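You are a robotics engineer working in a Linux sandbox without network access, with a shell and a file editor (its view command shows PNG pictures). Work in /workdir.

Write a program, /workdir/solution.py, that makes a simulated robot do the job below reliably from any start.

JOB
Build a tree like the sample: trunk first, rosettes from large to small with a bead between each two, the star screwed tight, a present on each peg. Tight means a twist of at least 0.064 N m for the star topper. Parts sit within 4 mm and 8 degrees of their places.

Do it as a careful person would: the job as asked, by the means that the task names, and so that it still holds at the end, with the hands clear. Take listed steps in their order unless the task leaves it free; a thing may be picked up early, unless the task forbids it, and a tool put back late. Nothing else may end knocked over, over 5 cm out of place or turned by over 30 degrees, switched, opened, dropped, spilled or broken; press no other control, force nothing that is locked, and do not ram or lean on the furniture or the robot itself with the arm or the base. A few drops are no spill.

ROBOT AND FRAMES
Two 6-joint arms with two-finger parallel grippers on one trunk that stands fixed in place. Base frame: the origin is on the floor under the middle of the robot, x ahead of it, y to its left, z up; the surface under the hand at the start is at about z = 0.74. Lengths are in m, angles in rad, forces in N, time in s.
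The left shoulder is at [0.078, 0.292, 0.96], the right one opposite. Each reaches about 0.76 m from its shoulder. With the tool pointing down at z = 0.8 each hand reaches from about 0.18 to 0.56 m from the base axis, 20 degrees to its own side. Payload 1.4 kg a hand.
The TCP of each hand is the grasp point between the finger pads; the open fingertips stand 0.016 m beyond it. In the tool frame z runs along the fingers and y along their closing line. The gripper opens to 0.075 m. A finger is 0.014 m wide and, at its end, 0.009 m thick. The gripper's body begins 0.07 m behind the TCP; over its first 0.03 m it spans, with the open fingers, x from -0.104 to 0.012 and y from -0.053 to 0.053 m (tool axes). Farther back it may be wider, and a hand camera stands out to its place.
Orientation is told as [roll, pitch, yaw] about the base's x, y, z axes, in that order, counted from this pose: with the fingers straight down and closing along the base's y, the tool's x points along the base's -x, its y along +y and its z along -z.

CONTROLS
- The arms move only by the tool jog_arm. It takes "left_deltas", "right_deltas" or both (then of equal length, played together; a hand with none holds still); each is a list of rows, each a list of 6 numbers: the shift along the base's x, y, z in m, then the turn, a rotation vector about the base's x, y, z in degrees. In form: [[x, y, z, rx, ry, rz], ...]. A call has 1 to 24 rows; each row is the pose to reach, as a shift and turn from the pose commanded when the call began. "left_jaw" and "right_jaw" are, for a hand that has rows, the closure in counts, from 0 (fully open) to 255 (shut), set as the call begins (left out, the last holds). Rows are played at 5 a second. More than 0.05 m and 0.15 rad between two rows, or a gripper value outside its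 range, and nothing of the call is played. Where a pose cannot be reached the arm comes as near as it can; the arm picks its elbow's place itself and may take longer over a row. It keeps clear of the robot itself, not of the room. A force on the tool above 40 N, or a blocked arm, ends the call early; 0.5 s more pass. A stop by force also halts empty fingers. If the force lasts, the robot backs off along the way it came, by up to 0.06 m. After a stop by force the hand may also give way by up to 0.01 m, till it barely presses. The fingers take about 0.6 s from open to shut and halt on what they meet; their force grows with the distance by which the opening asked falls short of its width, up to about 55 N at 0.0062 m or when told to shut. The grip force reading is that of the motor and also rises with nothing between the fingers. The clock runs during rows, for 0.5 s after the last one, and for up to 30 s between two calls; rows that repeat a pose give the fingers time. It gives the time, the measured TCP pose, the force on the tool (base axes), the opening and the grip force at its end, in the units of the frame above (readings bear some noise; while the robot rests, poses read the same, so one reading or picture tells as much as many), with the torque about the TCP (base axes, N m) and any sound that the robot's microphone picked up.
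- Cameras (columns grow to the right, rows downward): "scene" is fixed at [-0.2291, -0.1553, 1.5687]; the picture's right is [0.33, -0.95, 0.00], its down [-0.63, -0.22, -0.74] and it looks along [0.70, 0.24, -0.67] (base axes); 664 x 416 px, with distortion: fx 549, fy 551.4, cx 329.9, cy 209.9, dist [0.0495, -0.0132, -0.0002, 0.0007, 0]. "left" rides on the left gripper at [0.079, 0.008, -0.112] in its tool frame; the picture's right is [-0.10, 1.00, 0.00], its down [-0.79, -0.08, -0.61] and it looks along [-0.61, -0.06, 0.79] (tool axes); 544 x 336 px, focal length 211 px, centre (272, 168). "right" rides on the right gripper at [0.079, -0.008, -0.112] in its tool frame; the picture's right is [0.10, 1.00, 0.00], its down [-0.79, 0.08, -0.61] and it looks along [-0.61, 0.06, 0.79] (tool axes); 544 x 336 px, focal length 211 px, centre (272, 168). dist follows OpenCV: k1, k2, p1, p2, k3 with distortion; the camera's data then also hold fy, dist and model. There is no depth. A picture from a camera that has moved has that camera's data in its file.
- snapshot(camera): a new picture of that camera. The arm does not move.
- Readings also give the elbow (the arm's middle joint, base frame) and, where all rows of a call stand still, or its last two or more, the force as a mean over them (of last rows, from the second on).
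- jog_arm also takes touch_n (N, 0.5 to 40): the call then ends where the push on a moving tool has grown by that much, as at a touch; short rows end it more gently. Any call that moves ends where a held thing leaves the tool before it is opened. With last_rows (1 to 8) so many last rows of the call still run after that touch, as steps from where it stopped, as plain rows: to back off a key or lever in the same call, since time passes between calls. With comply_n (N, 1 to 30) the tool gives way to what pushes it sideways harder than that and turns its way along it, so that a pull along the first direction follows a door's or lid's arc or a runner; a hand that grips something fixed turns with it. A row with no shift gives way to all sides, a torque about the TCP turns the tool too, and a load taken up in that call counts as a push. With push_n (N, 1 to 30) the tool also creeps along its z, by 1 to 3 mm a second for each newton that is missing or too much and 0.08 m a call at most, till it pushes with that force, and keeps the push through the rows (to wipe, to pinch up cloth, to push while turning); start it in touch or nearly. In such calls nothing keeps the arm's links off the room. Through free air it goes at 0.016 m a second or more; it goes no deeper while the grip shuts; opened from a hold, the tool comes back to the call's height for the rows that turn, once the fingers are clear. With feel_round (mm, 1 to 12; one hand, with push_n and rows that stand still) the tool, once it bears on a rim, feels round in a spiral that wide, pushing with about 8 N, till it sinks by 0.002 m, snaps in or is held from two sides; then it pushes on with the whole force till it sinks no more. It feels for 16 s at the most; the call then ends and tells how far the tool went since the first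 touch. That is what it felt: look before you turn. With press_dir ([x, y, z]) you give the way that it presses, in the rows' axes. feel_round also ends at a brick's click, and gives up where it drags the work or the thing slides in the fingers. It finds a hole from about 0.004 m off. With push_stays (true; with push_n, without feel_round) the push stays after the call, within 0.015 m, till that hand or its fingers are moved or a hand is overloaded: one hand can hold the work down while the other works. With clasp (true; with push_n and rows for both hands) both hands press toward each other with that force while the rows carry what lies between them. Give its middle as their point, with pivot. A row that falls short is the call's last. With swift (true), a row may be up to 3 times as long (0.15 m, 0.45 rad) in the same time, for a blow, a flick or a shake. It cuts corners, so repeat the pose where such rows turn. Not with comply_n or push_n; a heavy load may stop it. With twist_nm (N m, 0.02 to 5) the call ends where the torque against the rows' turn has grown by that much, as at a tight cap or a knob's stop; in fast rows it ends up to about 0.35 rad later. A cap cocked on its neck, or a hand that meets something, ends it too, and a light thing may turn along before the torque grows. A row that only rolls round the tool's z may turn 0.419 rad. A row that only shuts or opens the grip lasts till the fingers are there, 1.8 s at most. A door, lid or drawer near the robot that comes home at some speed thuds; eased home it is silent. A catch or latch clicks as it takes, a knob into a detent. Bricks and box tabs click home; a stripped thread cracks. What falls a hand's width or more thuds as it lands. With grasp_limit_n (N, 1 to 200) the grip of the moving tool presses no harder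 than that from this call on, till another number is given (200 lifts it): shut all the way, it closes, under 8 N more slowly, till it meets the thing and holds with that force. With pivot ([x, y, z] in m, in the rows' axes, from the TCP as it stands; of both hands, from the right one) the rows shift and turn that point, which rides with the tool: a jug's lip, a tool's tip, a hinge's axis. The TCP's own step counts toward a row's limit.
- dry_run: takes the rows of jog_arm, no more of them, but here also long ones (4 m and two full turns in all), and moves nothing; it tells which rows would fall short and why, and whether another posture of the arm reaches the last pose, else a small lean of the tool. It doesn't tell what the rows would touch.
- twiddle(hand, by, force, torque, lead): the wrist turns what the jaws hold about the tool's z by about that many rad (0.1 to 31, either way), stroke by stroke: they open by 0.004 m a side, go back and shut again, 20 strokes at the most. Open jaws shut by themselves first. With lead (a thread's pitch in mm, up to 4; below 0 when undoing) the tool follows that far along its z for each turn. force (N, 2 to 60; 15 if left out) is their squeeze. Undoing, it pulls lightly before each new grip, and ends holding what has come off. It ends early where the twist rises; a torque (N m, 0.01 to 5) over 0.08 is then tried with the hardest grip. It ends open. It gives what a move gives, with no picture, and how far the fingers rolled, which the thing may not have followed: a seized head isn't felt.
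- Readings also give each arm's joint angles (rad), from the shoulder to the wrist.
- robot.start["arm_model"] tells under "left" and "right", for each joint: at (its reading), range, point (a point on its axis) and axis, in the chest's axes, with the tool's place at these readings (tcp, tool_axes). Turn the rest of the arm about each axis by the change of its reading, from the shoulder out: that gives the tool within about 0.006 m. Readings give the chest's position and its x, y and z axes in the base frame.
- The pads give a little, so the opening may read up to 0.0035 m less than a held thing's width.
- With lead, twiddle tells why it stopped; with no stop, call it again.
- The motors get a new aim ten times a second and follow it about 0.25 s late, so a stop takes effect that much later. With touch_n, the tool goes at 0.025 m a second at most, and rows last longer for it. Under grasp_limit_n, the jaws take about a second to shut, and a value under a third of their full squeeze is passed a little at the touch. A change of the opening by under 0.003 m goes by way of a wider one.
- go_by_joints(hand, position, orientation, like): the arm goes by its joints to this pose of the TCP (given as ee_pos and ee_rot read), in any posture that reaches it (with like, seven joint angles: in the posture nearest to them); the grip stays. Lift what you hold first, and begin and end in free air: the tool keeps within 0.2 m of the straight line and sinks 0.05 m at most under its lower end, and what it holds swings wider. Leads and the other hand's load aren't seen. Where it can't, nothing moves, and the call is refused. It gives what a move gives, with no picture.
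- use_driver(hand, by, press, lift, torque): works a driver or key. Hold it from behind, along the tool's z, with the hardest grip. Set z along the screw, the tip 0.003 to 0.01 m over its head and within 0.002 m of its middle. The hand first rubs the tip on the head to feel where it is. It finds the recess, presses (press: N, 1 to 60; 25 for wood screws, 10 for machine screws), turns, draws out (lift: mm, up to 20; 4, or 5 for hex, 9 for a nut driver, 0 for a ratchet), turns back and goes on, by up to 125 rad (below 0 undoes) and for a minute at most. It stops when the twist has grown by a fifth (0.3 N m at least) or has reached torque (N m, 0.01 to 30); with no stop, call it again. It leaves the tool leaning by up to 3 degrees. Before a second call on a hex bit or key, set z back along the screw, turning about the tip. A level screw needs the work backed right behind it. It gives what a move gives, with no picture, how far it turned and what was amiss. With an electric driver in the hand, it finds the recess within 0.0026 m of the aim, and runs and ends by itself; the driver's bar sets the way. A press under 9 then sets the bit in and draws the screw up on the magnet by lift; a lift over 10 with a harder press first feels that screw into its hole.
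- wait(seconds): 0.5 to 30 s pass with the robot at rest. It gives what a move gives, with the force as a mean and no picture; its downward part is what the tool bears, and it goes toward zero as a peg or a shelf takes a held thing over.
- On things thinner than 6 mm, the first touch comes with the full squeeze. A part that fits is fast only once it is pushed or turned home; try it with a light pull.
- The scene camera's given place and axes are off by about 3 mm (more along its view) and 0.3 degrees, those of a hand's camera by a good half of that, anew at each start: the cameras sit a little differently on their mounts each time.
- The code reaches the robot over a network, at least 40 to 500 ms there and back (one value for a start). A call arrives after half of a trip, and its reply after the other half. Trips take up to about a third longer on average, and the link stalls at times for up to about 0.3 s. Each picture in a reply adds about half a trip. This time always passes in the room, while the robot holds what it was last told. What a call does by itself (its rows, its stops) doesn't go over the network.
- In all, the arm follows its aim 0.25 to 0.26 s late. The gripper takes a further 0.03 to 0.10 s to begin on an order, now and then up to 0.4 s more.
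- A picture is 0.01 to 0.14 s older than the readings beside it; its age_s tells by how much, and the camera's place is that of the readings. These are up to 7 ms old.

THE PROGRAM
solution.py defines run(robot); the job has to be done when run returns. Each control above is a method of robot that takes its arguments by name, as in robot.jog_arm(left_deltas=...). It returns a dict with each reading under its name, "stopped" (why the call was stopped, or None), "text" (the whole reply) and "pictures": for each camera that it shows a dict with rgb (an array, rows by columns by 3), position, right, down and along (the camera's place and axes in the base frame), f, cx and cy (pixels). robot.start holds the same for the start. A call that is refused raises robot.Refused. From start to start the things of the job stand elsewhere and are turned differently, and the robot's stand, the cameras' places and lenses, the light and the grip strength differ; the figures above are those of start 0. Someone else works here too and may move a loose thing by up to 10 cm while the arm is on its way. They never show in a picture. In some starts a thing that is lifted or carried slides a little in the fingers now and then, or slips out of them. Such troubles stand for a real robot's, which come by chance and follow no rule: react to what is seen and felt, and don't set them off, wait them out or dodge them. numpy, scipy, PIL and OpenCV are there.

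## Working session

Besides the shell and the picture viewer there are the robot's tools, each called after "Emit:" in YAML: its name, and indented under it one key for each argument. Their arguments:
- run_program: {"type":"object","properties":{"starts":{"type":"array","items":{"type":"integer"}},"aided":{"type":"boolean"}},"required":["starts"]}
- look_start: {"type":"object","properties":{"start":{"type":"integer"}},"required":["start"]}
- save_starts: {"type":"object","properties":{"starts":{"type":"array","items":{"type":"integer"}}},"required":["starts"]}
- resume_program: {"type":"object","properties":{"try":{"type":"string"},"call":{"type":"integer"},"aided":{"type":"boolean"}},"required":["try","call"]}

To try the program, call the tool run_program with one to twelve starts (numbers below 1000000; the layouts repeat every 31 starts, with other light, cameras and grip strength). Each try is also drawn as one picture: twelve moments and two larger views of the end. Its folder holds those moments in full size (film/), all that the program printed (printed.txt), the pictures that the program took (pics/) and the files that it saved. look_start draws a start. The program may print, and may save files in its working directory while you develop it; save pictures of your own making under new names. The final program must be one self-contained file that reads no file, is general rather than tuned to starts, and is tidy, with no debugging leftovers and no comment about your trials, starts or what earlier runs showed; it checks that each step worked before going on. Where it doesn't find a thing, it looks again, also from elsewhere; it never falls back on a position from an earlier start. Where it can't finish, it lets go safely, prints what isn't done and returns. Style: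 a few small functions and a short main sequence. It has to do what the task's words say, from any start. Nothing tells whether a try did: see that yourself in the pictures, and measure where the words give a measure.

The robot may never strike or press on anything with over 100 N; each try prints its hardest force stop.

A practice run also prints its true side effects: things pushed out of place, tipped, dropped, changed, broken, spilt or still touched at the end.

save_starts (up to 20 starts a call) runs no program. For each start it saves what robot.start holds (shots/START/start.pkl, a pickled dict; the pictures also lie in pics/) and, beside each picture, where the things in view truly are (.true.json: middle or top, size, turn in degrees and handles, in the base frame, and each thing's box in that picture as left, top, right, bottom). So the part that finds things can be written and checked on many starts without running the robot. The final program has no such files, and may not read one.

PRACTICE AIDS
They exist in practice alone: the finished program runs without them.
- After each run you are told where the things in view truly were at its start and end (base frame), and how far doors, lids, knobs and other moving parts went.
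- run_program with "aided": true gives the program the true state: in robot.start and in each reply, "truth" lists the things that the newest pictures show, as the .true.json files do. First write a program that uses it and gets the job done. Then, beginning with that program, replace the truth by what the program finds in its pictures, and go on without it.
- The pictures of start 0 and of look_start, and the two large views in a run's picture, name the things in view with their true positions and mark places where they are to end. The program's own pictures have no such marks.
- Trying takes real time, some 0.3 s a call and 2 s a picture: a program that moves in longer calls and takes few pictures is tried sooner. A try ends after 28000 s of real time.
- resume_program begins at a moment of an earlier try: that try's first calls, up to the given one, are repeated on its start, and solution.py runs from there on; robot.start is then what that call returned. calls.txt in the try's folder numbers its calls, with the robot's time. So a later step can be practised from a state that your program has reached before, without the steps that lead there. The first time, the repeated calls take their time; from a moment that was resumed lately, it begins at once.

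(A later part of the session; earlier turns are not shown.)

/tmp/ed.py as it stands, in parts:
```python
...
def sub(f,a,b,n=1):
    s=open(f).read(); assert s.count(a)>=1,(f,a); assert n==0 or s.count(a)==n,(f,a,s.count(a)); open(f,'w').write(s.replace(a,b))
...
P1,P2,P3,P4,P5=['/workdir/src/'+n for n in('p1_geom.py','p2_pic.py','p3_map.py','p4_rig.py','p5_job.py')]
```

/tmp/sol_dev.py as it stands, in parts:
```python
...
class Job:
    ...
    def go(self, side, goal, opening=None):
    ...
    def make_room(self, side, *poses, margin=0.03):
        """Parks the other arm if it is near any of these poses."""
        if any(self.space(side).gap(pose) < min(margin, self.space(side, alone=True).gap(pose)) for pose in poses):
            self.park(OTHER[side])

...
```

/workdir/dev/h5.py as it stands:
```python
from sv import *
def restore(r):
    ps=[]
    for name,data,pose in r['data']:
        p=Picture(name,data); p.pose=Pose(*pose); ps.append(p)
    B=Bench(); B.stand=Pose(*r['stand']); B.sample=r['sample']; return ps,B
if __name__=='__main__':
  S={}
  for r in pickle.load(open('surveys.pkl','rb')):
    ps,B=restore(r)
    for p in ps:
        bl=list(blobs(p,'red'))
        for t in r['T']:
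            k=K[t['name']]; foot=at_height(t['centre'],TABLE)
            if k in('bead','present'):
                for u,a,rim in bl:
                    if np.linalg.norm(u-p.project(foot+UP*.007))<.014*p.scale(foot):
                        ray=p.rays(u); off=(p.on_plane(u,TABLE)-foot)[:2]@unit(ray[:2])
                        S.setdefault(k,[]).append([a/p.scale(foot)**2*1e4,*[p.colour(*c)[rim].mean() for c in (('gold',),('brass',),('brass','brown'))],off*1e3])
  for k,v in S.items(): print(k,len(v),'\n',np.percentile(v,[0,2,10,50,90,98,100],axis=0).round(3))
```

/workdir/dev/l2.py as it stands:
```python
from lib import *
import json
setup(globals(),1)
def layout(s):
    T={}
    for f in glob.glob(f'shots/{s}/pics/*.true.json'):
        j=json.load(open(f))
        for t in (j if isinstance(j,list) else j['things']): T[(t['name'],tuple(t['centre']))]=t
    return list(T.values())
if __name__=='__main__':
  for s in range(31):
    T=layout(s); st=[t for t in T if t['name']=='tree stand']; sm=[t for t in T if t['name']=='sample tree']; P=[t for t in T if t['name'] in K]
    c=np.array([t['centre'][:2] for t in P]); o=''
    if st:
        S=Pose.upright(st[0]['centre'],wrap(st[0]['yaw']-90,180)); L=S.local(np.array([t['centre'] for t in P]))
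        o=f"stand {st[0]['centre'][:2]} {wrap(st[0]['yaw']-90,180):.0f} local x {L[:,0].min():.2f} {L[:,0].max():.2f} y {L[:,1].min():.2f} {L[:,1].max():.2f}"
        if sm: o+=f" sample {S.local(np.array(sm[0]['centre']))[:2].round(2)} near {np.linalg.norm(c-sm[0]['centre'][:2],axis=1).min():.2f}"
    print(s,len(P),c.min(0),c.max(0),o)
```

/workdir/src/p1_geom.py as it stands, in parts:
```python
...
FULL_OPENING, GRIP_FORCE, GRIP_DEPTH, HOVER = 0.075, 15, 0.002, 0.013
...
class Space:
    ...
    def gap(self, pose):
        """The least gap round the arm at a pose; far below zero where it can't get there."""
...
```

```bash
cd /workdir; sed -n 1,320p src/p5_job.py
```

```text
MOST_LEAN, LEAST_GAP, TWIST = 7, -0.003, 0.12
# Where the left hand looks from (x, y, z, yaw, tilt): over the whole table, and closer, counted from the stand.
OVERVIEWS = ((.27, .15, 1.04, -5, 8), (.34, .17, 1.06, -15, 33), (.32, .36, 1.05, 8, 22))
CLOSER_VIEWS = ((-.06, .17, .97, -25, 22), (-.12, .33, .97, 0, 15))
TAPS = np.array([(-0.5, 0), (-1.5, 0), (-1, 1.5), (-1, -1.5), (0.7, 0), (-2.5, 0)]) / 1000


@dataclass
class Grasp:
    side: str
    thing: Thing
    yaw: float
    tilt: float
    width: float
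    gap: float = -1.0
    merit: float = -1.0

    @property
    def opening(self):
        return min(self.width + (0.045 if self.thing.kind == "star" else 0.022), FULL_OPENING)

    def pose(self, foot=None):
        foot = self.thing.pose.p if foot is None else foot
        corner = foot + UP * GRIP_HEIGHTS[self.thing.kind] + GRIP_DEPTH * heading(self.yaw)
        return Pose.aimed(corner, self.yaw, self.tilt, PAD_CORNER)

    def hover(self):
        rise = self.thing.height - GRIP_HEIGHTS[self.thing.kind] + 0.014
        return self.pose().shifted(UP * rise - 0.015 * heading(self.yaw))


@dataclass
class Hold:
    """A part in a hand; `grip` is its pose in the tool's axes, `place` the part as it is to end."""
    side: str
    thing: Thing
    grip: Pose
    width: float
    taken_at: float
    lean: float = 0.0
    place: Thing = None

    @property
    def tilt(self):
        return np.degrees(np.arctan2(-self.grip.R[0, 2], -self.grip.R[2, 2]))

    @property
    def shape(self):
        return SHAPES["star's foot" if self.thing.kind == "star" else self.thing.kind]

    def tool_for(self, foot, yaw, tilt=None):
        """The tool's pose that puts the part's foot there; with a tilt, the part has turned upright between the pads."""
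        if tilt is None:
            return Pose.aimed(foot, yaw, self.tilt + self.lean, self.grip.p)
        pads = UP * (GRIP_HEIGHTS[self.thing.kind] + 0.005)
        return Pose.aimed(foot + pads, yaw, tilt, self.grip.world(pads))

    def spheres(self):
        thing, rim = self.thing, self.thing.radius - 0.01
        if thing.kind == "rosette":
            spheres = [(*(rim * heading(angle) + UP * 0.008), 0.011) for angle in range(0, 360, 20)]
        else:
            spheres = [(0, 0, z, thing.radius) for z in (thing.radius * 0.8, thing.height - thing.radius * 0.8)]
        return np.array([(*self.grip.world(np.array(sphere[:3])), sphere[3]) for sphere in spheres])


class Job:
    def __init__(self, robot):
        self.hands, self.bench = Hands(robot), Bench()
        self.arms = self.hands.calibrations
        self.hold = self.unsure = None

    def holds(self, side):
        return self.hold is not None and self.hold.side == side

    # Getting about

    def space(self, side, opening=None, things=None, alone=False):
        columns = self.bench.columns(self.bench.things() if things is None else things)
        load = self.hold.spheres() if self.holds(side) else None
        return Space(self.arms[side], columns, self.hands.opening(side) if opening is None else opening, load,
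                     None if alone else self.hands.spheres(OTHER[side]))

    def go(self, side, goal, opening=None):
        way = self.space(side, opening).route(self.hands.pose(side), goal)
        if way is None and not self.holds(OTHER[side]):
            self.park(OTHER[side], detour=False)
            way = self.space(side, opening).route(self.hands.pose(side), goal)
        if way is None:
            raise Trouble(f"the {side} arm has no free way")
        self.hands.move(side, *[pose for via in way[:-1] for pose in (via, via)], goal, opening=opening)
        self.hands.rest(side)
        self.hands.trust_reading(side, 0.6)

    def side_pose(self, side, x, y, z, yaw, tilt, origin=np.zeros(3)):
        """A pose given for the left hand, mirrored for the right one and kept off the wall."""
        point = np.array([origin[0] + x, min(origin[1] + y * OUTWARD[side], self.bench.wall - 0.11), z])
        return Pose.aimed(point, yaw * OUTWARD[side], tilt)

    def park(self, side, detour=True):
        goal = self.side_pose(side, 0.35, 0.38, 1.11, 15, 43)
        if detour:
            self.go(side, goal)
        else:
            self.hands.move(side, *self.space(side).route(self.hands.pose(side), goal) or [])

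    def make_room(self, side, *poses, margin=0.03):
        """Parks the other arm if it is near any of these poses."""
        if any(self.space(side).gap(pose) < min(margin, self.space(side, alone=True).gap(pose)) for pose in poses):
            self.park(OTHER[side])

    def looks(self, views, inward, origin=np.zeros(3)):
        """A picture from each of these views that each hand can get to."""
        for (x, y, *rest), side in itertools.product(views, SIDES):
            goal = self.side_pose(side, x, y - inward, *rest, origin)
            if self.space(side, FULL_OPENING, alone=True).gap(goal) > 0.01:
                self.go(side, goal, FULL_OPENING)
                yield self.hands.snap(side)

    def survey(self, inward=0.0):
        """Maps the table from both hands and the scene camera, and looks closer if a part is missing."""
        pictures = [*self.looks(OVERVIEWS, inward), self.hands.snap("scene")]
        if not self.bench.stand and not self.bench.calibrate(self.hands.calibrations, pictures):
            raise Trouble("the stand is not to be seen")
        self.bench.update(pictures)
        if not self.bench.all_found():
            self.bench.update([*pictures, *self.looks(CLOSER_VIEWS, inward, self.bench.stand.p)])

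    # Taking and leaving parts

    def tilt_at_rod(self, side, kind):
        """The least tilt with which a hand brings a part over the rod."""
        corner = self.bench.stand.p + UP * (GRIP_HEIGHTS[kind] + HOVER + 0.01)
        return next((tilt for tilt in range(20, 90)
                     if self.arms[side].room(Pose.aimed(corner, radial(side, corner), tilt, PAD_CORNER)) > 0.014), 90)

    def grasps(self, thing, side, things, to_rod):
        """Ways for one hand to take a part among these things, each with its merit."""
        outward = radial(side, thing.pose.p)
        headings = [(outward + off, 2 * RADII[thing.kind], abs(off) * 2e-5) for off in sorted(range(-90, 91, 10), key=abs)]
        if thing.kind == "star":
            plate = bearing(thing.pose.R[:, 0])
            headings = [(plate + quarter + off, 0.048 if quarter % 180 else 0.010,
                         abs(off) * 1e-4 + (0.005 if quarter % 180 else 0))
                        for quarter in range(0, 360, 90) for off in (-16, -8, 0, 8, 16)]
        columns = self.bench.columns([other for other in things if other is not thing])
        needed = self.tilt_at_rod(side, thing.kind) if to_rod else 0
        for tilt in (47, 44, 50, 40, 53, 35, 56, 30, 59, 25):
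            lean = max(needed - tilt, 0)
            for yaw, width, cost in headings if lean <= MOST_LEAN else []:
                grasp = Grasp(side, thing, yaw, tilt, width)
                space = Space(self.arms[side], columns, grasp.opening)
                grasp.gap = min(space.gap(grasp.pose()), space.gap(grasp.hover()))
                ease = np.interp(self.arms[side].room(grasp.pose()), (0, 0.015, 0.03, 0.08), (-0.015, -0.005, -0.002, 0))
                grasp.merit = min(grasp.gap, 0.012) + ease - cost - abs(tilt - 46) * 1e-4 - 0.001 * lean
                yield grasp

    def best_grasp(self, candidates, sides=SIDES, things=None, to_rod=False):
        things = self.bench.things() if things is None else things
        grasps = (grasp for thing in candidates for side in sides for grasp in self.grasps(thing, side, things, to_rod))
        return max(grasps, key=lambda grasp: grasp.merit, default=None)

    def in_reach(self, thing, things, sides=SIDES, gap=0.004):
        return any(grasp.gap > gap for side in sides for grasp in self.grasps(thing, side, things, thing.kind != "present"))

    def look_poses(self, grasp):
        """A pose from which the hand's camera looks down on the part, and the hover pose."""
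        hover, foot, space = grasp.hover(), grasp.thing.pose.p, self.space(grasp.side, grasp.opening)
        highs = [hover.turned(hover.R[:, 1] * np.radians(angle), foot).shifted(UP * up - heading(grasp.yaw) * back)
                 for angle, up, back in itertools.product((22, 14, 7, 0), (.02, .04, .06), (.01, .03, .05, -.01))]
        return max(highs, key=lambda high: min(space.gap(high), 0.01, space.arm.room(high) / 2)), hover

    def close_look(self, grasp):
        """The part's pose as the hand's camera finds it on the way to its hover pose, or None."""
        side, thing, pictures = grasp.side, grasp.thing, []
        for pose in self.look_poses(grasp):
            self.go(side, pose, grasp.opening)
            pictures.append(self.hands.snap(side))
            if locate(pictures[-1], SHAPES[thing.kind], thing.pose, 0.025).support < 0.25:
                return None
        pose = thing.pose
        if thing.kind == "star":
            pose = star_pose(pictures, pose.p, radius=0.02) or pose
        for radius in 0.025, 0.004:
            fits = [locate(picture, SHAPES[thing.kind], pose, radius) for picture in pictures]
            pose = Pose(triangulate(pictures, [fit.pose.p for fit in fits], TABLE), pose.R)
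        return pose if min(fit.support for fit in fits) > 0.5 and abs(pose.p[2] - TABLE) < 0.009 else None

    def pick(self, candidates, sides=SIDES, to_rod=False):
        for _ in range(3):
            grasp = self.best_grasp(candidates, sides, to_rod=to_rod)
            if grasp is None or grasp.gap < LEAST_GAP:
                raise Trouble("the part is not to be seen" if grasp is None else "no hand can get at the part")
            side, thing, planned = grasp.side, grasp.thing, grasp.thing.pose
            self.make_room(side, grasp.hover(), grasp.pose())
            seen = self.close_look(grasp)
            if seen is None:
                raise Trouble(f"the {thing.kind} is not where it was")
            thing.pose = Pose(at_height(seen.p, TABLE), seen.R)
            turned = abs(wrap(bearing(seen.R[:, 0]) - bearing(planned.R[:, 0]), 180))
            if np.linalg.norm(seen.p - planned.p) < 0.01 and turned < 12:
                return self.take(grasp, seen)
            candidates = [thing]
        raise Trouble("the part does not stay put")

    def take(self, grasp, seen):
        side, thing, goal = grasp.side, grasp.thing, grasp.pose(seen.p)
        above = goal.shifted(UP * 0.006)
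        self.hands.move(side, goal.shifted(UP * 0.018), above, step=0.012)
        self.hands.trust_reading(side, 0.7)
        self.hands.move(side, goal, step=0.003)
        self.hands.settle(side, goal, (0.002, 0.0012))
        width = self.hands.set_fingers(side, 0, GRIP_FORCE)
        tool = self.hands.pose(side)
        if not -0.006 < width - grasp.width < 0.004:
            self.hands.set_fingers(side, grasp.opening)
            self.hands.move(side, grasp.hover())
            raise Trouble(f"the fingers closed to {width * 1000:.0f} mm on the {thing.kind}")
        plate = tool.yaw + (90 if grasp.width > 0.04 else 0)
        foot = tool.local(seen.p) * [1, 0, 1]
        self.hold = Hold(side, thing, Pose(foot, Pose.upright(seen.p, plate).seen_from(tool).R), width, grasp.yaw)
        self.bench.loose.remove(thing)
        lifted = goal.shifted(UP * 0.03)
        self.hands.move(side, above, lifted if self.arms[side].room(lifted) > 0.015 else grasp.hover(), step=0.015)

    def part_from(self):
        """Notes that the part has left the hand; if it had a place to go to, it may be there."""
        self.hold, self.unsure = None, self.hold.place
        if self.unsure:
            self.bench.placed.append(self.unsure)

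    def let_go(self, up=0.012, back=0.025):
        """Opens the fingers and draws the hand this far clear of the part."""
        side, thing, width = self.hold.side, self.hold.thing, self.hold.width
        self.part_from()
        self.hands.set_fingers(side, min(width + (0.04 if thing.kind == "star" else 0.014), FULL_OPENING))
        here = self.hands.aim(side)
        self.hands.play(side, [here.shifted(UP * up - heading(here.yaw) * (RADII[thing.kind] + back))], step=0.015)

    def find_grip(self):
        """Sees through the hand's own camera how the part lies in the fingers now; returns the picture, or None."""
        hold, picture = self.hold, self.hands.snap(self.hold.side)
        fit = locate(picture, hold.shape, picture.tool.carrying(hold.grip), 0.014, behind="dark")
        if fit.support < 0.4:
            return None
        hold.grip = Pose(picture.tool.local(fit.pose.p), hold.grip.R)
        return picture

    def free_spot(self, takers):
        """A place and heading to stand the held part, where one of `takers` can get it with the tree built."""
        side, thing, others = self.hold.side, self.hold.thing, self.bench.loose
        later, columns = [*others, *self.bench.whole_tree()], self.bench.columns(self.bench.things())
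        hull = cv2.convexHull(self.bench.table.astype(np.float32))
        spots = [np.array([x, y, TABLE]) for x in np.arange(0.3, 0.7, 0.02) for y in np.arange(-0.5, 0.5, 0.02)
                 if cv2.pointPolygonTest(hull, (x, y), True) > 0]
        room = gaps_to_columns(np.c_[spots, np.full(len(spots), thing.radius)], self.bench.columns(later))
        needed = filter(None, (self.best_grasp([other], to_rod=other.kind != "present") for other in others))
        lanes = [self.arms[grasp.side].spheres(grasp.pose(), grasp.opening) for grasp in needed]
        for margin, k in itertools.product((0.008, 0.004, 0.001), np.argsort(-room)[:np.sum(room > 0.015)]):
            trial = Thing(thing.kind, Pose.upright(spots[k]), thing.radius)
            column = np.array([[*spots[k][:2], thing.radius, TABLE + thing.height]])
            if any(gaps_to_columns(lane, column).min() < margin for lane in lanes):
                continue
            for yaw in radial(side, spots[k]) + np.array([0, -20, 20, -40, 40, -60, 60]):
                leave = Grasp(side, trial, yaw, self.hold.tilt, self.hold.width)
                space = Space(self.arms[side], columns, leave.opening)
                if (min(space.gap(leave.pose()), space.gap(leave.hover())) > margin and space.arm.room(leave.hover()) > 0.015
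                        and self.in_reach(trial, later, takers, margin)):
                    return spots[k], yaw
        raise Trouble("there is no free place on the table")

    def set_down(self, spot, yaw):
        hold = self.hold
        hold.lean, hold.place = 0.0, None
        goal = hold.tool_for(spot, yaw)
        over = max(goal.shifted(UP * 0.04), goal.shifted(UP * 0.025 - 0.015 * heading(yaw)),
                   key=lambda pose: min(self.arms[hold.side].room(pose), 0.015))
        self.make_room(hold.side, goal, over)
        self.go(hold.side, over)
        self.find_grip()
        self.hands.move(hold.side, *(hold.tool_for(spot + UP * up, yaw) for up in (0.01, -0.002)), step=0.008)
        hold.thing.pose = Pose.upright(spot, bearing(self.hands.pose(hold.side).carrying(hold.grip).R[:, 0]))
        self.bench.loose.append(hold.thing)
        self.let_go(up=hold.thing.height - GRIP_HEIGHTS[hold.thing.kind] + 0.014, back=0)

    def put_back(self):
        self.set_down(self.hold.thing.pose.p, self.hold.taken_at)

    # Fitting parts onto the rod and the pegs

    def watch(self, side, point, elevations):
        """Brings one hand's camera to where it sees a point from beside the other hand."""
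        space, worker = self.space(side, FULL_OPENING), self.hands.pose(OTHER[side])
        if self.hold:
            load = self.hold.spheres()
            space.other_arm = np.vstack([space.other_arm, np.c_[worker.world(load[:, :3]), load[:, 3]]])
        views = []
        for off, distance, elevation in itertools.product(range(-40, 41, 10), (.25, .28, .31), elevations):
            yaw = radial(side, point) + off
            camera = point + distance * (UP * np.tan(np.radians(elevation)) - heading(yaw))
            pose = Pose.aimed(camera, yaw, 60 - elevation, CAMERA)
            sight = np.c_[np.linspace(camera, point, 30)[10:-3], np.zeros(17)]
            views.append((min(space.gap(pose), 0.025) + np.clip(gaps_to_columns(sight, space.columns).min(), 0, 0.012)
                          + 0.02 * abs(np.sin(np.radians(yaw - worker.yaw))) - 0.02 * distance - abs(off) * 3e-5, pose))
        pose = max(views, key=lambda view: view[0])[1]
        if np.linalg.norm(pose.p - self.hands.pose(side).p) > 0.012 or self.hands.opening(side) < 0.07:
            self.go(side, pose, FULL_OPENING)

    def offset_from(self, pin, shape):
        """The held part's foot as seen from the top of a pin by both hands' cameras; None if they don't show both."""
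        hold, own = self.hold, self.find_grip()
        if own is None:
            return None
        part, other = own.tool.carrying(hold.grip), self.hands.snap(OTHER[hold.side])
        foot = locate(other, hold.shape, part, 0.012, 0.005, "dark")
        tops = [locate(picture, shape, pin, 0.012, 0.004, "green", lean=0.015) for picture in (own, other)]
        if min(foot.support, *(top.support for top in tops)) < 0.3:
            return None
```

```bash
cd /workdir; sed -n 320,620p src/p5_job.py
```

```text
            return None
        near, far = (unit(cross(top.pose.p - picture.pose.p, UP)) for top, picture in zip(tops, (own, other)))
        rise, apart = unit(cross(far, pin.p - other.pose.p)), foot.pose.p - tops[1].pose.p
        return np.linalg.solve([near, far, rise], [near @ (part.p - tops[0].pose.p), far @ apart, rise @ apart])

    def foot(self):
        return self.hands.pose(self.hold.side).world(self.hold.grip.p)

    def line_up(self, pin, shape, yaw):
        """Brings the held part just over a pin; returns the pin's top as the carrying arm reckons it."""
        hold, top = self.hold, None
        for tries in range(1, 5):
            offset = self.offset_from(pin, shape)
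            top = None if offset is None else self.foot() - offset
            if offset is not None and np.linalg.norm(offset[:2]) < 0.003:
                break
            over = pin.p + UP * (HOVER + 0.004 * tries) if top is None else top + UP * HOVER
            self.hands.move(hold.side, hold.tool_for(over, yaw), step=0.005)
            self.hands.trust_reading(hold.side, 0.6)
        if top is None:
            raise Trouble(f"the cameras do not show the {hold.thing.kind} over its pin")
        goal = hold.tool_for(top + UP * 0.004, yaw)
        self.hands.move(hold.side, goal, step=0.004)
        self.hands.settle(hold.side, goal, (0.0007, 0.003), hold.grip.p)
        return top

    def sink(self, top, yaw, depth):
        """Lowers the part onto a pin, lifting it and trying a little aside where it catches; True once it is that deep."""
        hold, way = self.hold, []
        for ahead, aside in TAPS:
            spot, level = top + ahead * heading(yaw) + aside * heading(yaw + 90), self.foot()[2]
            way = [at_height(spot, level + 0.004)] * 2 if way else []
            while True:
                way.append(at_height(spot, level - 0.008))
                self.hands.move(hold.side, *(hold.tool_for(point, yaw) for point in way), step=0.003)
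                if self.foot()[2] < top[2] - depth:
                    return True
                if self.foot()[2] > level - 0.002:
                    break
                way, level = [], self.foot()[2]
        return False

    def enter(self, pin, shape, yaw, depth):
        """Lines the held part up and sinks it onto a pin, looking anew where it won't go; returns the pin's top."""
        for _ in range(3):
            top = self.line_up(pin, shape, yaw)
            if self.sink(top, yaw, depth):
                return top
            self.hands.move(self.hold.side, self.hold.tool_for(top + UP * HOVER, yaw), step=0.004)
            self.hands.trust_reading(self.hold.side, 0.6)
        raise Trouble(f"the {self.hold.thing.kind} does not go onto its pin")

    def onto_rod(self, depth):
        """Carries the held part to the rod and sinks it that deep; returns the rod's tip and the hand's heading."""
        hold, tip = self.hold, self.bench.stand.p
        yaw, hold.place = radial(hold.side, tip), self.bench.whole_tree()[len(self.bench.tree)]
        hold.lean = np.clip(self.tilt_at_rod(hold.side, hold.thing.kind) - hold.tilt, 0, MOST_LEAN + 2)
        over = hold.tool_for(tip + UP * HOVER, yaw)
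        self.make_room(hold.side, over)
        self.go(hold.side, over.shifted(UP * 0.012))
        self.hands.move(hold.side, over, step=0.006)
        self.watch(OTHER[hold.side], tip + UP * 0.01, [4])
        return self.enter(self.bench.stand, bare_rod(self.bench.stack_top), yaw, depth), yaw

    def thread(self):
        """Slips the held part onto the rod and guides it down onto the stack."""
        hold, seat = self.hold, self.bench.stack_top
        tip, yaw = self.onto_rod(min(0.02, ROD_TOP - seat - 0.008))
        tilts = (hold.tilt + hold.lean, max(hold.tilt + hold.lean, 59 if ROD_TOP - seat > 0.085 else 0))
        space = self.space(hold.side, hold.width + 0.014, alone=True)
        space.load, start = None, self.foot()[2]
        way = [hold.tool_for(at_height(tip, z), yaw, np.interp(start - z, (0, 0.05), tilts))
               for z in np.arange(seat + 0.003 + tip[2] - ROD_TOP, start, 0.008)[::-1]]
        way = way[:7] + list(itertools.takewhile(lambda pose: space.gap(pose) > 0.001, way[7:]))
        self.make_room(hold.side, *way, margin=0.005)
        self.hands.play(hold.side, way)
        self.let_go()
        self.check_seat(hold.side, at_height(tip, seat + tip[2] - ROD_TOP))

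    def shows_seated(self, side, foot):
        """True if this hand's camera finds the unsure part standing there."""
        self.hands.rest(side)
        shape = SHAPES["star's foot" if self.unsure.kind == "star" else self.unsure.kind]
        fit = locate(self.hands.snap(side), shape, Pose.upright(foot), 0.012)
        return fit.support > 0.3 and np.linalg.norm(fit.pose.p - foot) < 0.008

    def check_seat(self, side, foot):
        if not self.shows_seated(side, foot):
            raise Trouble(f"the {self.unsure.kind} does not show in its place")
        self.unsure = None

    def settle_doubt(self):
        """Looks with each hand whether the unsure part is in its place, and strikes it off if not."""
        part = self.unsure
        for side in sorted(SIDES, key=lambda side: np.linalg.norm(part.middle - arm_base(side))):
            self.park(OTHER[side])
            self.watch(side, part.middle, [4] if part.middle[2] > 0.9 else [15, 22, 30])
            if self.shows_seated(side, part.pose.p):
                break
        else:
            self.bench.placed.remove(part)
        self.unsure = None

    def peg_heading(self, side, peg):
        """The heading from which the hand has most room at a peg."""
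        hold, space = self.hold, self.space(side, self.hold.width + 0.014, alone=True)
        space.load, seat, outward = None, at_height(peg.p, DECK), radial(side, peg.p)
        return max(outward + np.arange(-90, 91, 5), key=lambda yaw: -abs(yaw - outward) * 5e-5 + min(
            0.012, *(space.gap(hold.tool_for(seat + shift, yaw)) for shift in (0, UP * 0.025, UP * 0.012 - heading(yaw) * 0.04))))

    def fit_on_peg(self):
        """Sets the held present onto the peg on its arm's side."""
        hold, peg = self.hold, self.bench.peg(self.hold.side)
        yaw = self.peg_heading(hold.side, peg)
        hold.place = Thing("present", Pose.upright(at_height(peg.p, DECK)), RADII["present"])
        over = hold.tool_for(peg.p + UP * HOVER + 0.004 * unit(at_height(peg.p - self.bench.stand.p, 0)), yaw)
        self.make_room(hold.side, over)
        self.go(hold.side, over.shifted(UP * 0.02))
        self.hands.move(hold.side, over, step=0.006)
        self.watch(OTHER[hold.side], peg.p + UP * 0.005, [15, 22, 30])
        top = self.enter(peg, SHAPES["peg"], yaw, 0.006)
        seat = at_height(self.foot(), top[2] - PEG_HEIGHT)
        self.hands.move(hold.side, hold.tool_for(seat - UP * 0.004, yaw), step=0.003)
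        self.let_go()
        self.check_seat(hold.side, seat)

    # The star

    def swing(self, side, axis, degrees, **options):
        """Turns the hand about an upright axis."""
        start = self.hands.aim(side)
        turns = np.linspace(0, np.radians(degrees), int(abs(degrees) / 6) + 2)[1:]
        way = itertools.takewhile(lambda pose: self.arms[side].room(pose) > 0.012, (start.turned(UP * angle, axis) for angle in turns))
        return self.hands.play(side, way, **options)

    def start_star(self):
        """Sets the held star onto the thread and gives it its first turn."""
        hold = self.hold
        self.onto_rod(0.003)
        axis, yaw = self.foot(), self.hands.aim(hold.side).yaw
        self.hands.move(hold.side, hold.tool_for(axis - UP * 0.003, yaw))
        self.park(OTHER[hold.side])
        self.swing(hold.side, axis, -45)
        plate = bearing(self.hands.pose(hold.side).carrying(hold.grip).R[:, 0])
        hold.place.pose = Pose.upright(at_height(self.bench.stand.p, ROD_TOP - 0.007), plate)
        self.let_go(up=0.03, back=0.005)

    def at_star(self, side, foot, yaw, clear=0.0):
        """The pose that grips the star on the rod from this heading, or stands that far clear of it."""
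        centre, widest = foot + UP * 0.049, radial(side, foot) + 55
        tilt = next((tilt for tilt in (70, 80) if self.arms[side].room(Pose.aimed(centre, widest, tilt)) > 0.02), 88)
        return Pose.aimed(centre + clear * (UP - heading(yaw)), yaw, tilt)

    def find_star(self, side):
        """The foot of the star on the rod as this arm reckons it, seen from both ends of a stroke."""
        star, pictures = self.bench.tree[-1], []
        for off in (-45, 45):
            self.go(side, self.at_star(side, star.pose.p, radial(side, star.pose.p) + off, 0.035), FULL_OPENING)
            pictures.append(self.hands.snap(side))
        fits = [locate(picture, SHAPES["star's foot"], star.pose, 0.012, 0.008) for picture in pictures]
        if min(fit.support for fit in fits) < 0.3:
            raise Trouble("the star does not show on the rod")
        return triangulate(pictures, [fit.pose.p for fit in fits], star.pose.p[2])

    def stroke(self, side, foot):
        """Takes the star anew and gives it a quarter turn; True if the twist stopped it."""
        star, middle = self.bench.tree[-1], radial(side, foot)
        yaw = middle + 10 + wrap(bearing(star.pose.R[:, 0]) - middle - 10, 90)
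        goal = self.at_star(side, foot, yaw)
        clear = [self.at_star(side, foot, angle, 0.03) for angle in np.linspace(self.hands.aim(side).yaw, yaw, 4)]
        self.hands.move(side, *clear, clear[-1], goal.shifted(UP * 0.008), goal, angle=0.145)
        self.hands.settle(side, goal, (0.0015, 0.002), np.zeros(3))
        width = self.hands.set_fingers(side, 0, GRIP_FORCE)
        stop = self.swing(side, foot, middle - 45 - yaw, twist_nm=TWIST) if width > 0.005 else None
        self.hands.set_fingers(side, FULL_OPENING)
        if width <= 0.005:
            raise Trouble("the fingers did not meet the star")
        star.pose = Pose.upright(star.pose.p, self.hands.pose(side).yaw + (90 if width > 0.03 else 0))
        return stop is not None and "torque" in stop

    def screw_star(self):
        """Turns the star down till strokes in a row end on the twist; it takes more of them to believe an early end."""
        if len(self.bench.tree) < len(TREE):
            self.fetch("star")
            self.start_star()
        self.unsure = self.bench.tree[-1]
        side = min(SIDES, key=lambda side: np.linalg.norm(self.bench.stand.p - arm_base(side)))
        self.park(OTHER[side])
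        foot, stops = self.find_star(side), 0
        for count in range(40):
            stops = stops + 1 if self.stroke(side, foot - UP * min(count * 0.00025, 0.006)) else 0
            if stops >= (2 if count > 20 else 3):
                self.hands.move(side, self.at_star(side, foot, self.hands.aim(side).yaw, 0.035), step=0.015)
                self.unsure = None
                return
        raise Trouble("the star turns without getting tight")

    # The steps of the job

    def parts(self, kind, radius=None):
        return [thing for thing in self.bench.loose if thing.matches(kind, radius)]

    def fetch(self, kind, radius=None):
        if not self.hold:
            self.pick(self.parts(kind, radius), to_rod=True)

    def gets_hidden(self, thing):
        """True for a part that can be had now, but not once the tree has grown."""
        if self.in_reach(thing, self.bench.tree_before(thing)):
            return False
        now, later = (self.best_grasp([thing], things=things).gap for things in (None, self.bench.tree_before(thing)))
        return now > max(later + 0.001, LEAST_GAP) and later < 0.004

    def bring_forward(self):
        for _ in range(3):
            hidden = list(filter(self.gets_hidden, self.bench.loose))
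            if not hidden:
                return
            self.pick(hidden)
            self.set_down(*self.free_spot(SIDES))

    def stack(self, level):
        """Puts the part of this level onto the rod, unless it is there."""
        if len(self.bench.tree) > level:
            return
        if self.hold and not self.hold.place:
            self.put_back()
        if not self.hold:
            self.bring_forward()
        self.fetch(*TREE[level])
        self.thread()

    def pick_present(self, sides):
        """Takes a present with the hand on its peg's side if that is easy, else with any hand."""
        presents = sorted(self.parts("present"), key=lambda thing: -thing.pose.p[1])
        pairs = zip(presents, sides) if len(presents) == len(sides) else itertools.product(presents, sides)
        grasp = max((self.best_grasp([thing], [side]) for thing, side in pairs), key=lambda g: g.merit, default=None)
        self.pick(*(([grasp.thing], [grasp.side]) if grasp and grasp.merit > 0.001 else (presents, SIDES)))

    def give_present(self, count):
        """Brings the presents on the pegs up to this count, passing one across the table if need be."""
        sides = self.bench.free_pegs()
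        if len(SIDES) - len(sides) >= count:
            return
        if not self.hold:
            self.pick_present(sides)
        if self.hold.side not in sides:
            present = self.hold.thing
            self.set_down(*self.free_spot(sides))
            self.pick([present], sides)
        self.fit_on_peg()

    def recover(self, count):
        """Gets back to a known state after the `count`-th trouble of a step."""
        if self.hold and self.hands.opening(self.hold.side) < self.hold.width - 0.005:
            self.part_from()
        if self.hold and count % 2:
            return
        if self.hold:
            self.put_back()
        self.survey(0.02 * (count % 3))
        if self.unsure:
            self.settle_doubt()

    def attempt(self, step):
        for count in range(7):
            try:
                if count:
                    self.recover(count)
                step()
                return True
            except Trouble as trouble:
                print(f"Trouble: {trouble}.")
        return False

    def withdraw(self):
        if self.hold:
            self.put_back()
        for side in SIDES:
            self.park(side)


def run(robot):
    job = Job(robot)
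    steps = [("finding the work", job.survey),
             *((f"the {kind} ({radius * 2000:.0f} mm)", functools.partial(job.stack, level))
               for level, (kind, radius) in enumerate(TREE[:-1])),
             ("screwing the star tight", job.screw_star), ("finding the pegs", job.survey),
             ("the first present", functools.partial(job.give_present, 1)),
             ("the second present", functools.partial(job.give_present, 2))]
    while steps and job.attempt(steps[0][1]):
        del steps[0]
    job.attempt(job.withdraw)
    print("Not done: " + ", ".join(name for name, _ in steps) if steps else "The tree is built.")
```

```bash
cd /workdir; cat dev/h6.py; cat dev/sim.py; cat dev/debug.py; cat dev/mk.sh; cat dev/sum.sh; cat /tmp/ed.py
```

```text
"survey quality on cached surveys"
from h5 import *
from multiprocessing import Pool
def one(r):
    ps,B=restore(r); S=B.sightings(ps); B.update(ps); o=[]; used=set(); few=[]; err=[]
    for t in r['T']:
        k=K[t['name']]; c=np.array(t['centre'][:2]); m=[x for x in B.loose if np.linalg.norm(x.pose.p[:2]-c)<.015]
        n=len({s.picture for s in S if s.kind==k and np.linalg.norm(s.foot[:2]-c)<.018})
        if n<4: few.append('%s%d'%(k[:2],n))
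        if not m: o.append('MISS %s %s'%(k,c)); continue
        used.add(m[0]); err.append(np.linalg.norm(m[0].pose.p[:2]-c))
        if not m[0].matches(k,t['size'][0]/2 if k=='rosette' else None): o.append('WRONG %s %s as %s %.3f'%(k,c,m[0].kind,m[0].radius))
    o+=['EXTRA %s %s'%(x.kind,x.pose.p[:2]) for x in B.loose if x not in used]
    return '%s %s err %.1f few %s %s'%(r['run'],B.all_found([]),max(err)*1e3,few,o)
if __name__=='__main__':
    R=[r for r in pickle.load(open('surveys.pkl','rb')) if not sys.argv[1:] or r['run'][:3] in sys.argv[1:]]
    with Pool(2) as p: print('\n'.join(p.map(one,R,1)))
"offline kinematic run of the job on saved layouts (no pictures): checks planning and clearances"
import sys; sys.path.insert(0,'/workdir/dev')
from lib import *
from l2 import layout
import time
G=load(); globals().update(G); M=sys.modules['sol']
class Fake:
    Refused=RuntimeError
    def __init__(s,start): s.start={k:v for k,v in start.items() if k!='pictures'}; s.st=dict(s.start); s.t=0; s.job=None; s.worst={}; s.info={}; s.calls=0
    def jog_arm(s,**k):
        side='left' if 'left_deltas' in k else 'right'; rows=k[side+'_deltas']; J=s.job; told=J.hands.told[side]
        s.t+=len(rows)*.2+.8; s.calls+=1; s.st=dict(s.st,stopped=None)
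        if side+'_jaw' in k:
            w=.075*(1-k[side+'_jaw']/255); s.st[side+'_gripper_width']=max(w,s.width) if w==0 else w
        f=sys._getframe(2); names=[]
        while f: names.append(f.f_code.co_name); f=f.f_back
        name=[n for n in names if n not in('move','play','settle','rest','set_fingers','swing')][0]
        for r in rows:
            P=Pose(told.p+r[:3],turn(np.radians(r[3:]))@told.R)
            near=[t for t in J.bench.things() if not(np.linalg.norm(t.middle-P.p)<.045 and name in('take','let_go','set_down')) and not(t.kind=='star' and name in('stroke','start_star','screw_star'))]
            sp=J.space(side,things=near)
            if name not in('go','park'): sp.load=None
            if name in('thread','sink','let_go','check_seat','stroke','start_star','line_up','enter','screw_star'): sp.columns=sp.columns[sp.columns[:,2]!=.004]
            g=sp.gap(P)
            if g<s.worst.get(name,(1,))[0]: s.worst[name]=(g,len(J.bench.tree)); s.info[name]=(side,P.p.round(3).tolist(),round(P.yaw),round(P.tilt),names[3:6],'alone %.3f'%J.space(side,alone=True).gap(P))
        s.st[side+'_ee_pos']=P.p.tolist(); s.st[side+'_ee_rot']=Rotation.from_matrix(P.R@TOOL_DOWN.T).as_euler('xyz').tolist()
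        if 'twist_nm' in k:
            s.strokes=getattr(s,'strokes',0)+1
            if s.strokes>4: s.st['stopped']='the torque grew'
        return s.st
def simulate(n,verbose=False):
    T=layout(n); R=Fake(pickle.load(open(f'/workdir/shots/{n}/start.pkl','rb'))); notes=[]
    class J(Job):
        def __init__(s,r): super().__init__(r); R.job=s; s.hands.snap=lambda name:None; s.bench.update=lambda p:None; s.bench.calibrate=s.cal
        def cal(s,*a):
            st=[t for t in T if t['name']=='tree stand'][0]; B=s.bench; B.stand=Pose.upright(at_height(st['centre'],ROD_TOP),st['yaw'])
            sm=[t for t in T if t['name']=='sample tree']; B.sample=np.array(sm[0]['centre']) if sm else B.stand.p+[.33,0,0]
            B.loose=[Thing(K[t['name']],Pose.upright(at_height(t['centre'],TABLE),t['yaw']),t['size'][0]/2) for t in T if t['name'] in K]
            B.wall=B.stand.p[1]+WALL_FROM_STAND; B.table=np.array([B.stand.p[:2],*(t.pose.p[:2] for t in B.loose)]); return True
        def close_look(s,g,*a):
            for P in s.look_poses(g): s.go(g.side,P,g.opening)
            return g.thing.pose
        def take(s,g,seen):
            R.width=g.width
            if g.gap<.004 or verbose or posture(g.side,g.hover())[2]<.01: notes.append('%s:%s%+.0f/%d g%.0f r%.0f'%(g.thing.kind[:4],g.side[0],wrap(g.yaw-radial(g.side,seen.p)),g.tilt,g.gap*1e3,posture(g.side,g.hover())[2]*1e3))
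            return super().take(g,seen)
        def offset_from(s,pin,*a): return s.foot()-pin.p
        def find_grip(s): return True
        def shows_seated(s,*a): return True
        def set_down(s,*a):
            t=s.hold.thing; p=t.pose.p; super().set_down(*a); notes.append('MOVE@%d %s %s->%s'%(len(s.bench.tree),t.kind,p[:2].round(2),t.pose.p[:2].round(2)))
    M.locate=lambda p,sh,pose,*a,**k:Fit(pose,1.); M.triangulate=lambda ps,pts,l:pts[0]
    M.Job=J; out=[]; M.print=lambda *a:out.append(' '.join(map(str,a))[:70]); t0=time.time()
    try: M.run(R)
    except Exception:
        import traceback; out.append(traceback.format_exc()[-700:])
    print(n,'%.0fs cpu %.0f'%(R.t,time.time()-t0),[o for o in dict.fromkeys(out) if 'built' not in o],notes,{k:'%.0f@%d'%(v[0]*1e3,v[1])+str(R.info[k]) for k,v in R.worst.items() if v[0]<-.001},flush=True)
if __name__=='__main__':
    ns=[int(a) for a in sys.argv[1:]] or range(31)
    from multiprocessing import Pool
    with Pool(2) as p: p.map(simulate,ns,1)


# ---------------- development only ----------------
import pickle, time, traceback
np.set_printoptions(precision=1, suppress=True, linewidth=200)
_LOG = open("log.txt", "w"); _PICS = []; _FITS = []; _J = []
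def _log(*a):
    t = _J[0].hands.state["time"] if _J else 0
    print("%6.1f" % t, *a, file=_LOG); _LOG.flush()
def print_both(*a):
    _log("PRINT", *a); __import__("builtins").print(*a)
_print = print
def print(*a, **k):
    if k: return _print(*a, **k)
    _log("PRINT", *a); _print(*a)
def _wrap(owner, name, after=None, before=None):
    f = getattr(owner, name) if not isinstance(owner, dict) else owner[name]
    def g(*a, **k):
        if before: before(*a, **k)
        r = f(*a, **k)
        if after: after(r, *a, **k)
        return r
    if isinstance(owner, dict): owner[name] = g
    else: setattr(owner, name, g)
def _mm(v): return (np.asarray(v) * 1e3).round(1).tolist()
_wrap(Job, "__init__", lambda r, s, *a: _J.append(s))
class _Spy:
    def __init__(s, robot): s.r = robot; s.start = robot.start; s.n = 0; s.Refused = robot.Refused; s.truth = None
    def __getattr__(s, name):
        def call(**k):
            r = getattr(s.r, name)(**k); s.n += 1
            if name == "snapshot": s.last = r; s.truth = r.get("truth")
            if r.get("stopped") or r.get("heard") or any("reach" in x for x in r): _log("CALL", s.n, name, "stopped:", r.get("stopped"), "heard:", r.get("heard"), [x for x in r if "reach" in x])
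            return r
        return call
def _snapped(p, s, name):
    p.n = len(_PICS)
    _PICS.append(dict(name=name, data=s.robot.last["pictures"][name], pose=(p.pose.p, p.pose.R), truth=s.robot.truth, call=s.robot.n,
                      state={a: b for a, b in s.state.items() if a not in ("pictures", "truth", "text")}))
_wrap(Hands, "snap", _snapped)
def _located(fit, picture, shape, pose, *a, **k):
    if hasattr(picture, "n"):
        _FITS.append(dict(n=picture.n, shape=(shape.colours, shape.pieces, shape.shown), start=(pose.p, pose.R), fit=(fit.pose.p, fit.pose.R), support=fit.support))
        _log("   locate #%d" % picture.n, picture.name, shape.colours[-1], "sup %.2f" % fit.support, _mm(fit.pose.p - pose.p))
_wrap(globals(), "locate", _located)
def _lag(s, side): return _mm(s.read(side).p - s.told[side].p)
_wrap(Hands, "play", lambda r, s, side, poses, **k: _log("      play", s.robot.n, side[0], "at", _mm(s.pose(side).world(PAD_CORNER)), "yt %.0f %.0f" % (s.pose(side).yaw, s.pose(side).tilt), "lag", _lag(s, side), "w %.1f" % (s.opening(side) * 1e3), "F", s.state[side + "_wrist_force"], "Tz", s.state[side + "_wrist_torque"][2], r or ""))
_wrap(Job, "take", lambda r, s, g, seen: _log("took; width %.1f" % (s.hold.width * 1e3), "foot-corner", _mm(g.pose().R @ (s.hold.grip.p - PAD_CORNER))),
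      lambda s, g, seen: _log("TAKE", g.thing.kind, "r%.0f" % (g.thing.radius * 1e3), g.side, "yaw%+.0f tilt %d gap %.0f" % (wrap(g.yaw - radial(g.side, seen.p)), g.tilt, g.gap * 1e3), _mm(seen.p), "call", s.hands.robot.n))
_wrap(Job, "offset_from", lambda r, s, *a, **k: _log("offset NONE") if r is None else _log("offset", _mm(r), "top-pin", _mm(s.foot() - r - a[0].p)))
_wrap(Job, "find_star", lambda r, s, side: _log("FOUND STAR", side, _mm(r - s.bench.stand.p)))
_wrap(Job, "find_grip", lambda r, s: _log("grip", s.hold.thing.kind, r is not None, "%.2f" % _FITS[-1]["support"], _mm(_FITS[-1]["fit"][0] - _FITS[-1]["start"][0])))
_Z = []
def _sunk(r, s, top, *a, **k):
    _log("sink", s.hold.thing.kind, r, "lean %.0f" % s.hold.lean, "z:", " ".join("%.0f" % ((z - top[2]) * 1e3) for z in _Z))
_wrap(Job, "sink", _sunk, lambda *a, **k: _Z.clear())
_wrap(Hands, "move", lambda *a, **k: _Z.append(_J[0].foot()[2]) if _J[0].hold else None)
_wrap(Job, "set_down", lambda r, s, *a: _log("SET DOWN at", _mm(s.bench.loose[-1].pose.p)))
_wrap(Job, "shows_seated", lambda r, s, *a: _log("seat", s.unsure.kind, r, "sup %.2f" % _FITS[-1]["support"], _mm(_FITS[-1]["fit"][0] - _FITS[-1]["start"][0])))
_wrap(Job, "survey", lambda r, s, *a, **k: _log("SURVEY", len(_PICS), s.bench.all_found(), _mm(s.bench.stand.p), "yaw %.1f" % bearing(s.bench.stand.R[:, 0]), [(t.kind[:2], round(t.radius * 1e3), *np.round(t.pose.p[:2] * 1e3).astype(int).tolist()) for t in s.bench.loose]))
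_wrap(Job, "stroke", lambda r, s, *a: _log("stroke", r, "plate %.0f" % bearing(s.bench.tree[-1].pose.R[:, 0]), "w %.0f" % (_W[0] * 1e3), "Tz", _W[1], [(t["name"][:4], t["centre"], t["yaw"], t["tilt"]) for t in s.hands.state.get("truth", []) if t["name"] in ("star topper", "tree stand")]))
_W = [0, 0]
def _swung(r, s, side, *a, **k): _W[:] = s.hands.opening(side), s.hands.state[side + "_wrist_torque"][2]
_wrap(Job, "swing", _swung)
_run = run
def run(robot):
    try:
        _run(_Spy(robot))
    except Exception:
        _log(traceback.format_exc()); _print(traceback.format_exc()[-600:])
    finally:
        cal = {n: c.values for n, c in _J[0].hands.calibrations.items()}
        pickle.dump((_PICS, _FITS, cal), open("debug.pkl", "wb"))
#!/bin/bash
# dev/mk.sh [extra files]: builds solution.py with the debug wrapper; "dev/mk.sh final" builds the clean one
cd /workdir
if [ "$1" = final ]; then cat src/p*.py > solution.py; else cat src/p*.py "$@" dev/debug.py > solution.py; fi
python -m py_compile solution.py && wc -l solution.py
#!/bin/bash
# sum.sh RUN : compact summary of all starts of a run
cd /workdir
for d in runs/$1_start*; do echo "== $d"
grep "sink" $d/log.txt | awk '{n=NF-7; printf "%s%s%d%s ", substr($3,1,2), ($4=="True"?"":"!"), n, ($6>0?"L"$6:"")}'; echo
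grep " seat" $d/log.txt | awk '{ if ($6<0.6) printf "seat %s %s %s%s%s | ", substr($3,1,2),$6,$7,$8,$9}'
grep -c "stroke" $d/log.txt | tr '\n' ' '; grep "stroke" $d/log.txt | tail -3 | awk '{printf "%s w%s Tz%s | ", $3,$7,$9}'; echo
grep "CALL" $d/log.txt | grep -v "torque grew" | sed 's/jog_arm stopped://; s/; the commanded.*one//; s/None heard//' | cut -c1-140 | head -6; done
import re
def sub(f,a,b,n=1):
    s=open(f).read(); assert s.count(a)>=1,(f,a); assert n==0 or s.count(a)==n,(f,a,s.count(a)); open(f,'w').write(s.replace(a,b))
def between(f,a,b,new):
    s=open(f).read(); i=s.index(a); j=s.index(b,i) if b else len(s); open(f,'w').write(s[:i]+new+s[j:])
P1,P2,P3,P4,P5=['/workdir/src/'+n for n in('p1_geom.py','p2_pic.py','p3_map.py','p4_rig.py','p5_job.py')]
```

```bash
cd /workdir; sed -i 's/B.all_found(\[\])/B.all_found()/' dev/h6.py; cd dev; time OMP_NUM_THREADS=1 python h6.py 2>&1 | cut -c1-200
```

```text
012_start0 True err 6.1 few ['be3', 'st3'] []
012_start3 True err 8.3 few ['ro3'] []
012_start8 True err 4.7 few ['ro2'] []
014_start0 True err 6.1 few ['be3', 'be3', 'st3'] []
014_start1 True err 2.9 few ['ro3'] []
014_start2 True err 5.4 few [] []
014_start3 True err 8.5 few ['ro3'] []
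014_start4 True err 4.9 few ['ro3', 'st3'] []
014_start7 True err 6.5 few ['be3'] []
017_start0 True err 7.4 few ['be3', 'st3'] []
017_start1 True err 3.3 few ['ro3'] []
017_start13 True err 6.2 few [] []
017_start18 True err 10.6 few ['ro3', 'st3'] []
017_start6 True err 4.4 few ['ro2'] []
017_start9 True err 7.2 few [] []
018_start33 True err 4.1 few ['be3', 'pr3'] []
018_start34 True err 5.4 few [] []
018_start35 True err 3.5 few ['st3'] []
018_start37 True err 10.6 few ['ro3'] []
018_start38 True err 2.5 few ['be3', 'be2', 'be2'] []
018_start39 True err 8.3 few ['ro2', 'st2'] []
018_start40 True err 7.9 few [] []
018_start41 True err 3.6 few ['be3', 'be3', 'be3', 'st3'] []
018_start42 True err 7.4 few ['be3'] []
018_start43 True err 4.7 few [] []
018_start45 True err 8.7 few [] []
018_start46 True err 9.5 few ['be3'] []
real	3m12.765s
user	6m6.728s
sys	0m5.434s
```

```bash
cd /workdir; time OMP_NUM_THREADS=1 python dev/sim.py 16 17 19 20 21 22 23 24 25 26 2>&1 | cut -c1-700
```

```text
17 695s cpu 67 [] [] {}
16 728s cpu 69 [] [] {}
20 707s cpu 67 [] [] {}
19 773s cpu 120 [] ['MOVE@0 present [ 0.66 -0.06]->[ 0.64 -0.2 ]', 'MOVE@13 present [ 0.66 -0.14]->[0.52 0.22]'] {}
21 770s cpu 93 [] ['MOVE@0 present [ 0.66 -0.09]->[ 0.56 -0.38]', 'MOVE@0 present [ 0.66 -0.03]->[0.66 0.02]'] {}
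22 752s cpu 81 [] ['MOVE@0 present [ 0.63 -0.08]->[0.52 0.12]', 'MOVE@13 present [0.64 0.01]->[0.4  0.24]'] {'go': "-4@13('left', [0.27, 0.15, 1.04], -5, 8, ['looks', 'survey', 'attempt'], 'alone 0.119')"}
23 751s cpu 83 [] ['MOVE@0 present [ 0.64 -0.11]->[0.54 0.06]', 'MOVE@13 present [ 0.64 -0.05]->[0.42 0.2 ]'] {}
24 750s cpu 81 [] ['MOVE@0 present [ 0.65 -0.08]->[0.64 0.  ]'] {}
25 737s cpu 77 [] ['MOVE@0 present [ 0.68 -0.05]->[ 0.66 -0.12]'] {'go': "-14@13('left', [0.27, 0.15, 1.04], -5, 8, ['looks', 'survey', 'attempt'], 'alone 0.131')"}
26 700s cpu 62 [] [] {}
real	6m51.541s
user	13m7.375s
sys	0m0.460s
```

```bash
cd /workdir; python - <<'E'
import sys; sys.path.insert(0,'/tmp')
from ed import *
sub(P5,"""gap(goal) > 0.01:
                self.go(side, goal, FULL_OPENING)
                yield""","""gap(goal) > 0.01:
                self.make_room(side, goal, margin=0.005)
                self.go(side, goal, FULL_OPENING)
                yield""")
E
time OMP_NUM_THREADS=1 python dev/sim.py 25 27 28 29 30 6 5 22 2>&1 | cut -c1-700; cp /tmp/ed.py dev/ed.py
```

```text
27 735s cpu 66 [] ['MOVE@13 present [ 0.61 -0.05]->[0.52 0.22]'] {}
25 741s cpu 73 [] ['MOVE@0 present [ 0.68 -0.05]->[ 0.66 -0.12]'] {}
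28 774s cpu 110 [] ['MOVE@0 present [ 0.61 -0.13]->[ 0.64 -0.2 ]', 'MOVE@13 present [ 0.67 -0.09]->[0.4  0.22]'] {}
29 779s cpu 110 [] ['MOVE@0 present [ 0.62 -0.07]->[ 0.64 -0.18]', 'MOVE@13 present [ 0.68 -0.09]->[0.46 0.18]'] {}
6 718s cpu 69 [] ['MOVE@0 present [ 0.67 -0.08]->[ 0.54 -0.4 ]'] {}
30 765s cpu 77 [] ['MOVE@0 present [0.65 0.01]->[0.36 0.18]', 'MOVE@13 present [0.62 0.13]->[ 0.38 -0.3 ]'] {}
22 756s cpu 82 [] ['MOVE@0 present [ 0.63 -0.08]->[0.52 0.12]', 'MOVE@13 present [0.64 0.01]->[0.4  0.24]'] {}
5 796s cpu 99 ['Trouble: no hand can get at the part.', 'Not done: the first present, the second present'] [] {}
real	5m52.733s
user	11m17.537s
sys	0m0.453s
```

```bash
cd /workdir; dev/mk.sh; rm -rf src_019; cp -r src src_019
```

```text
1625 solution.py
```

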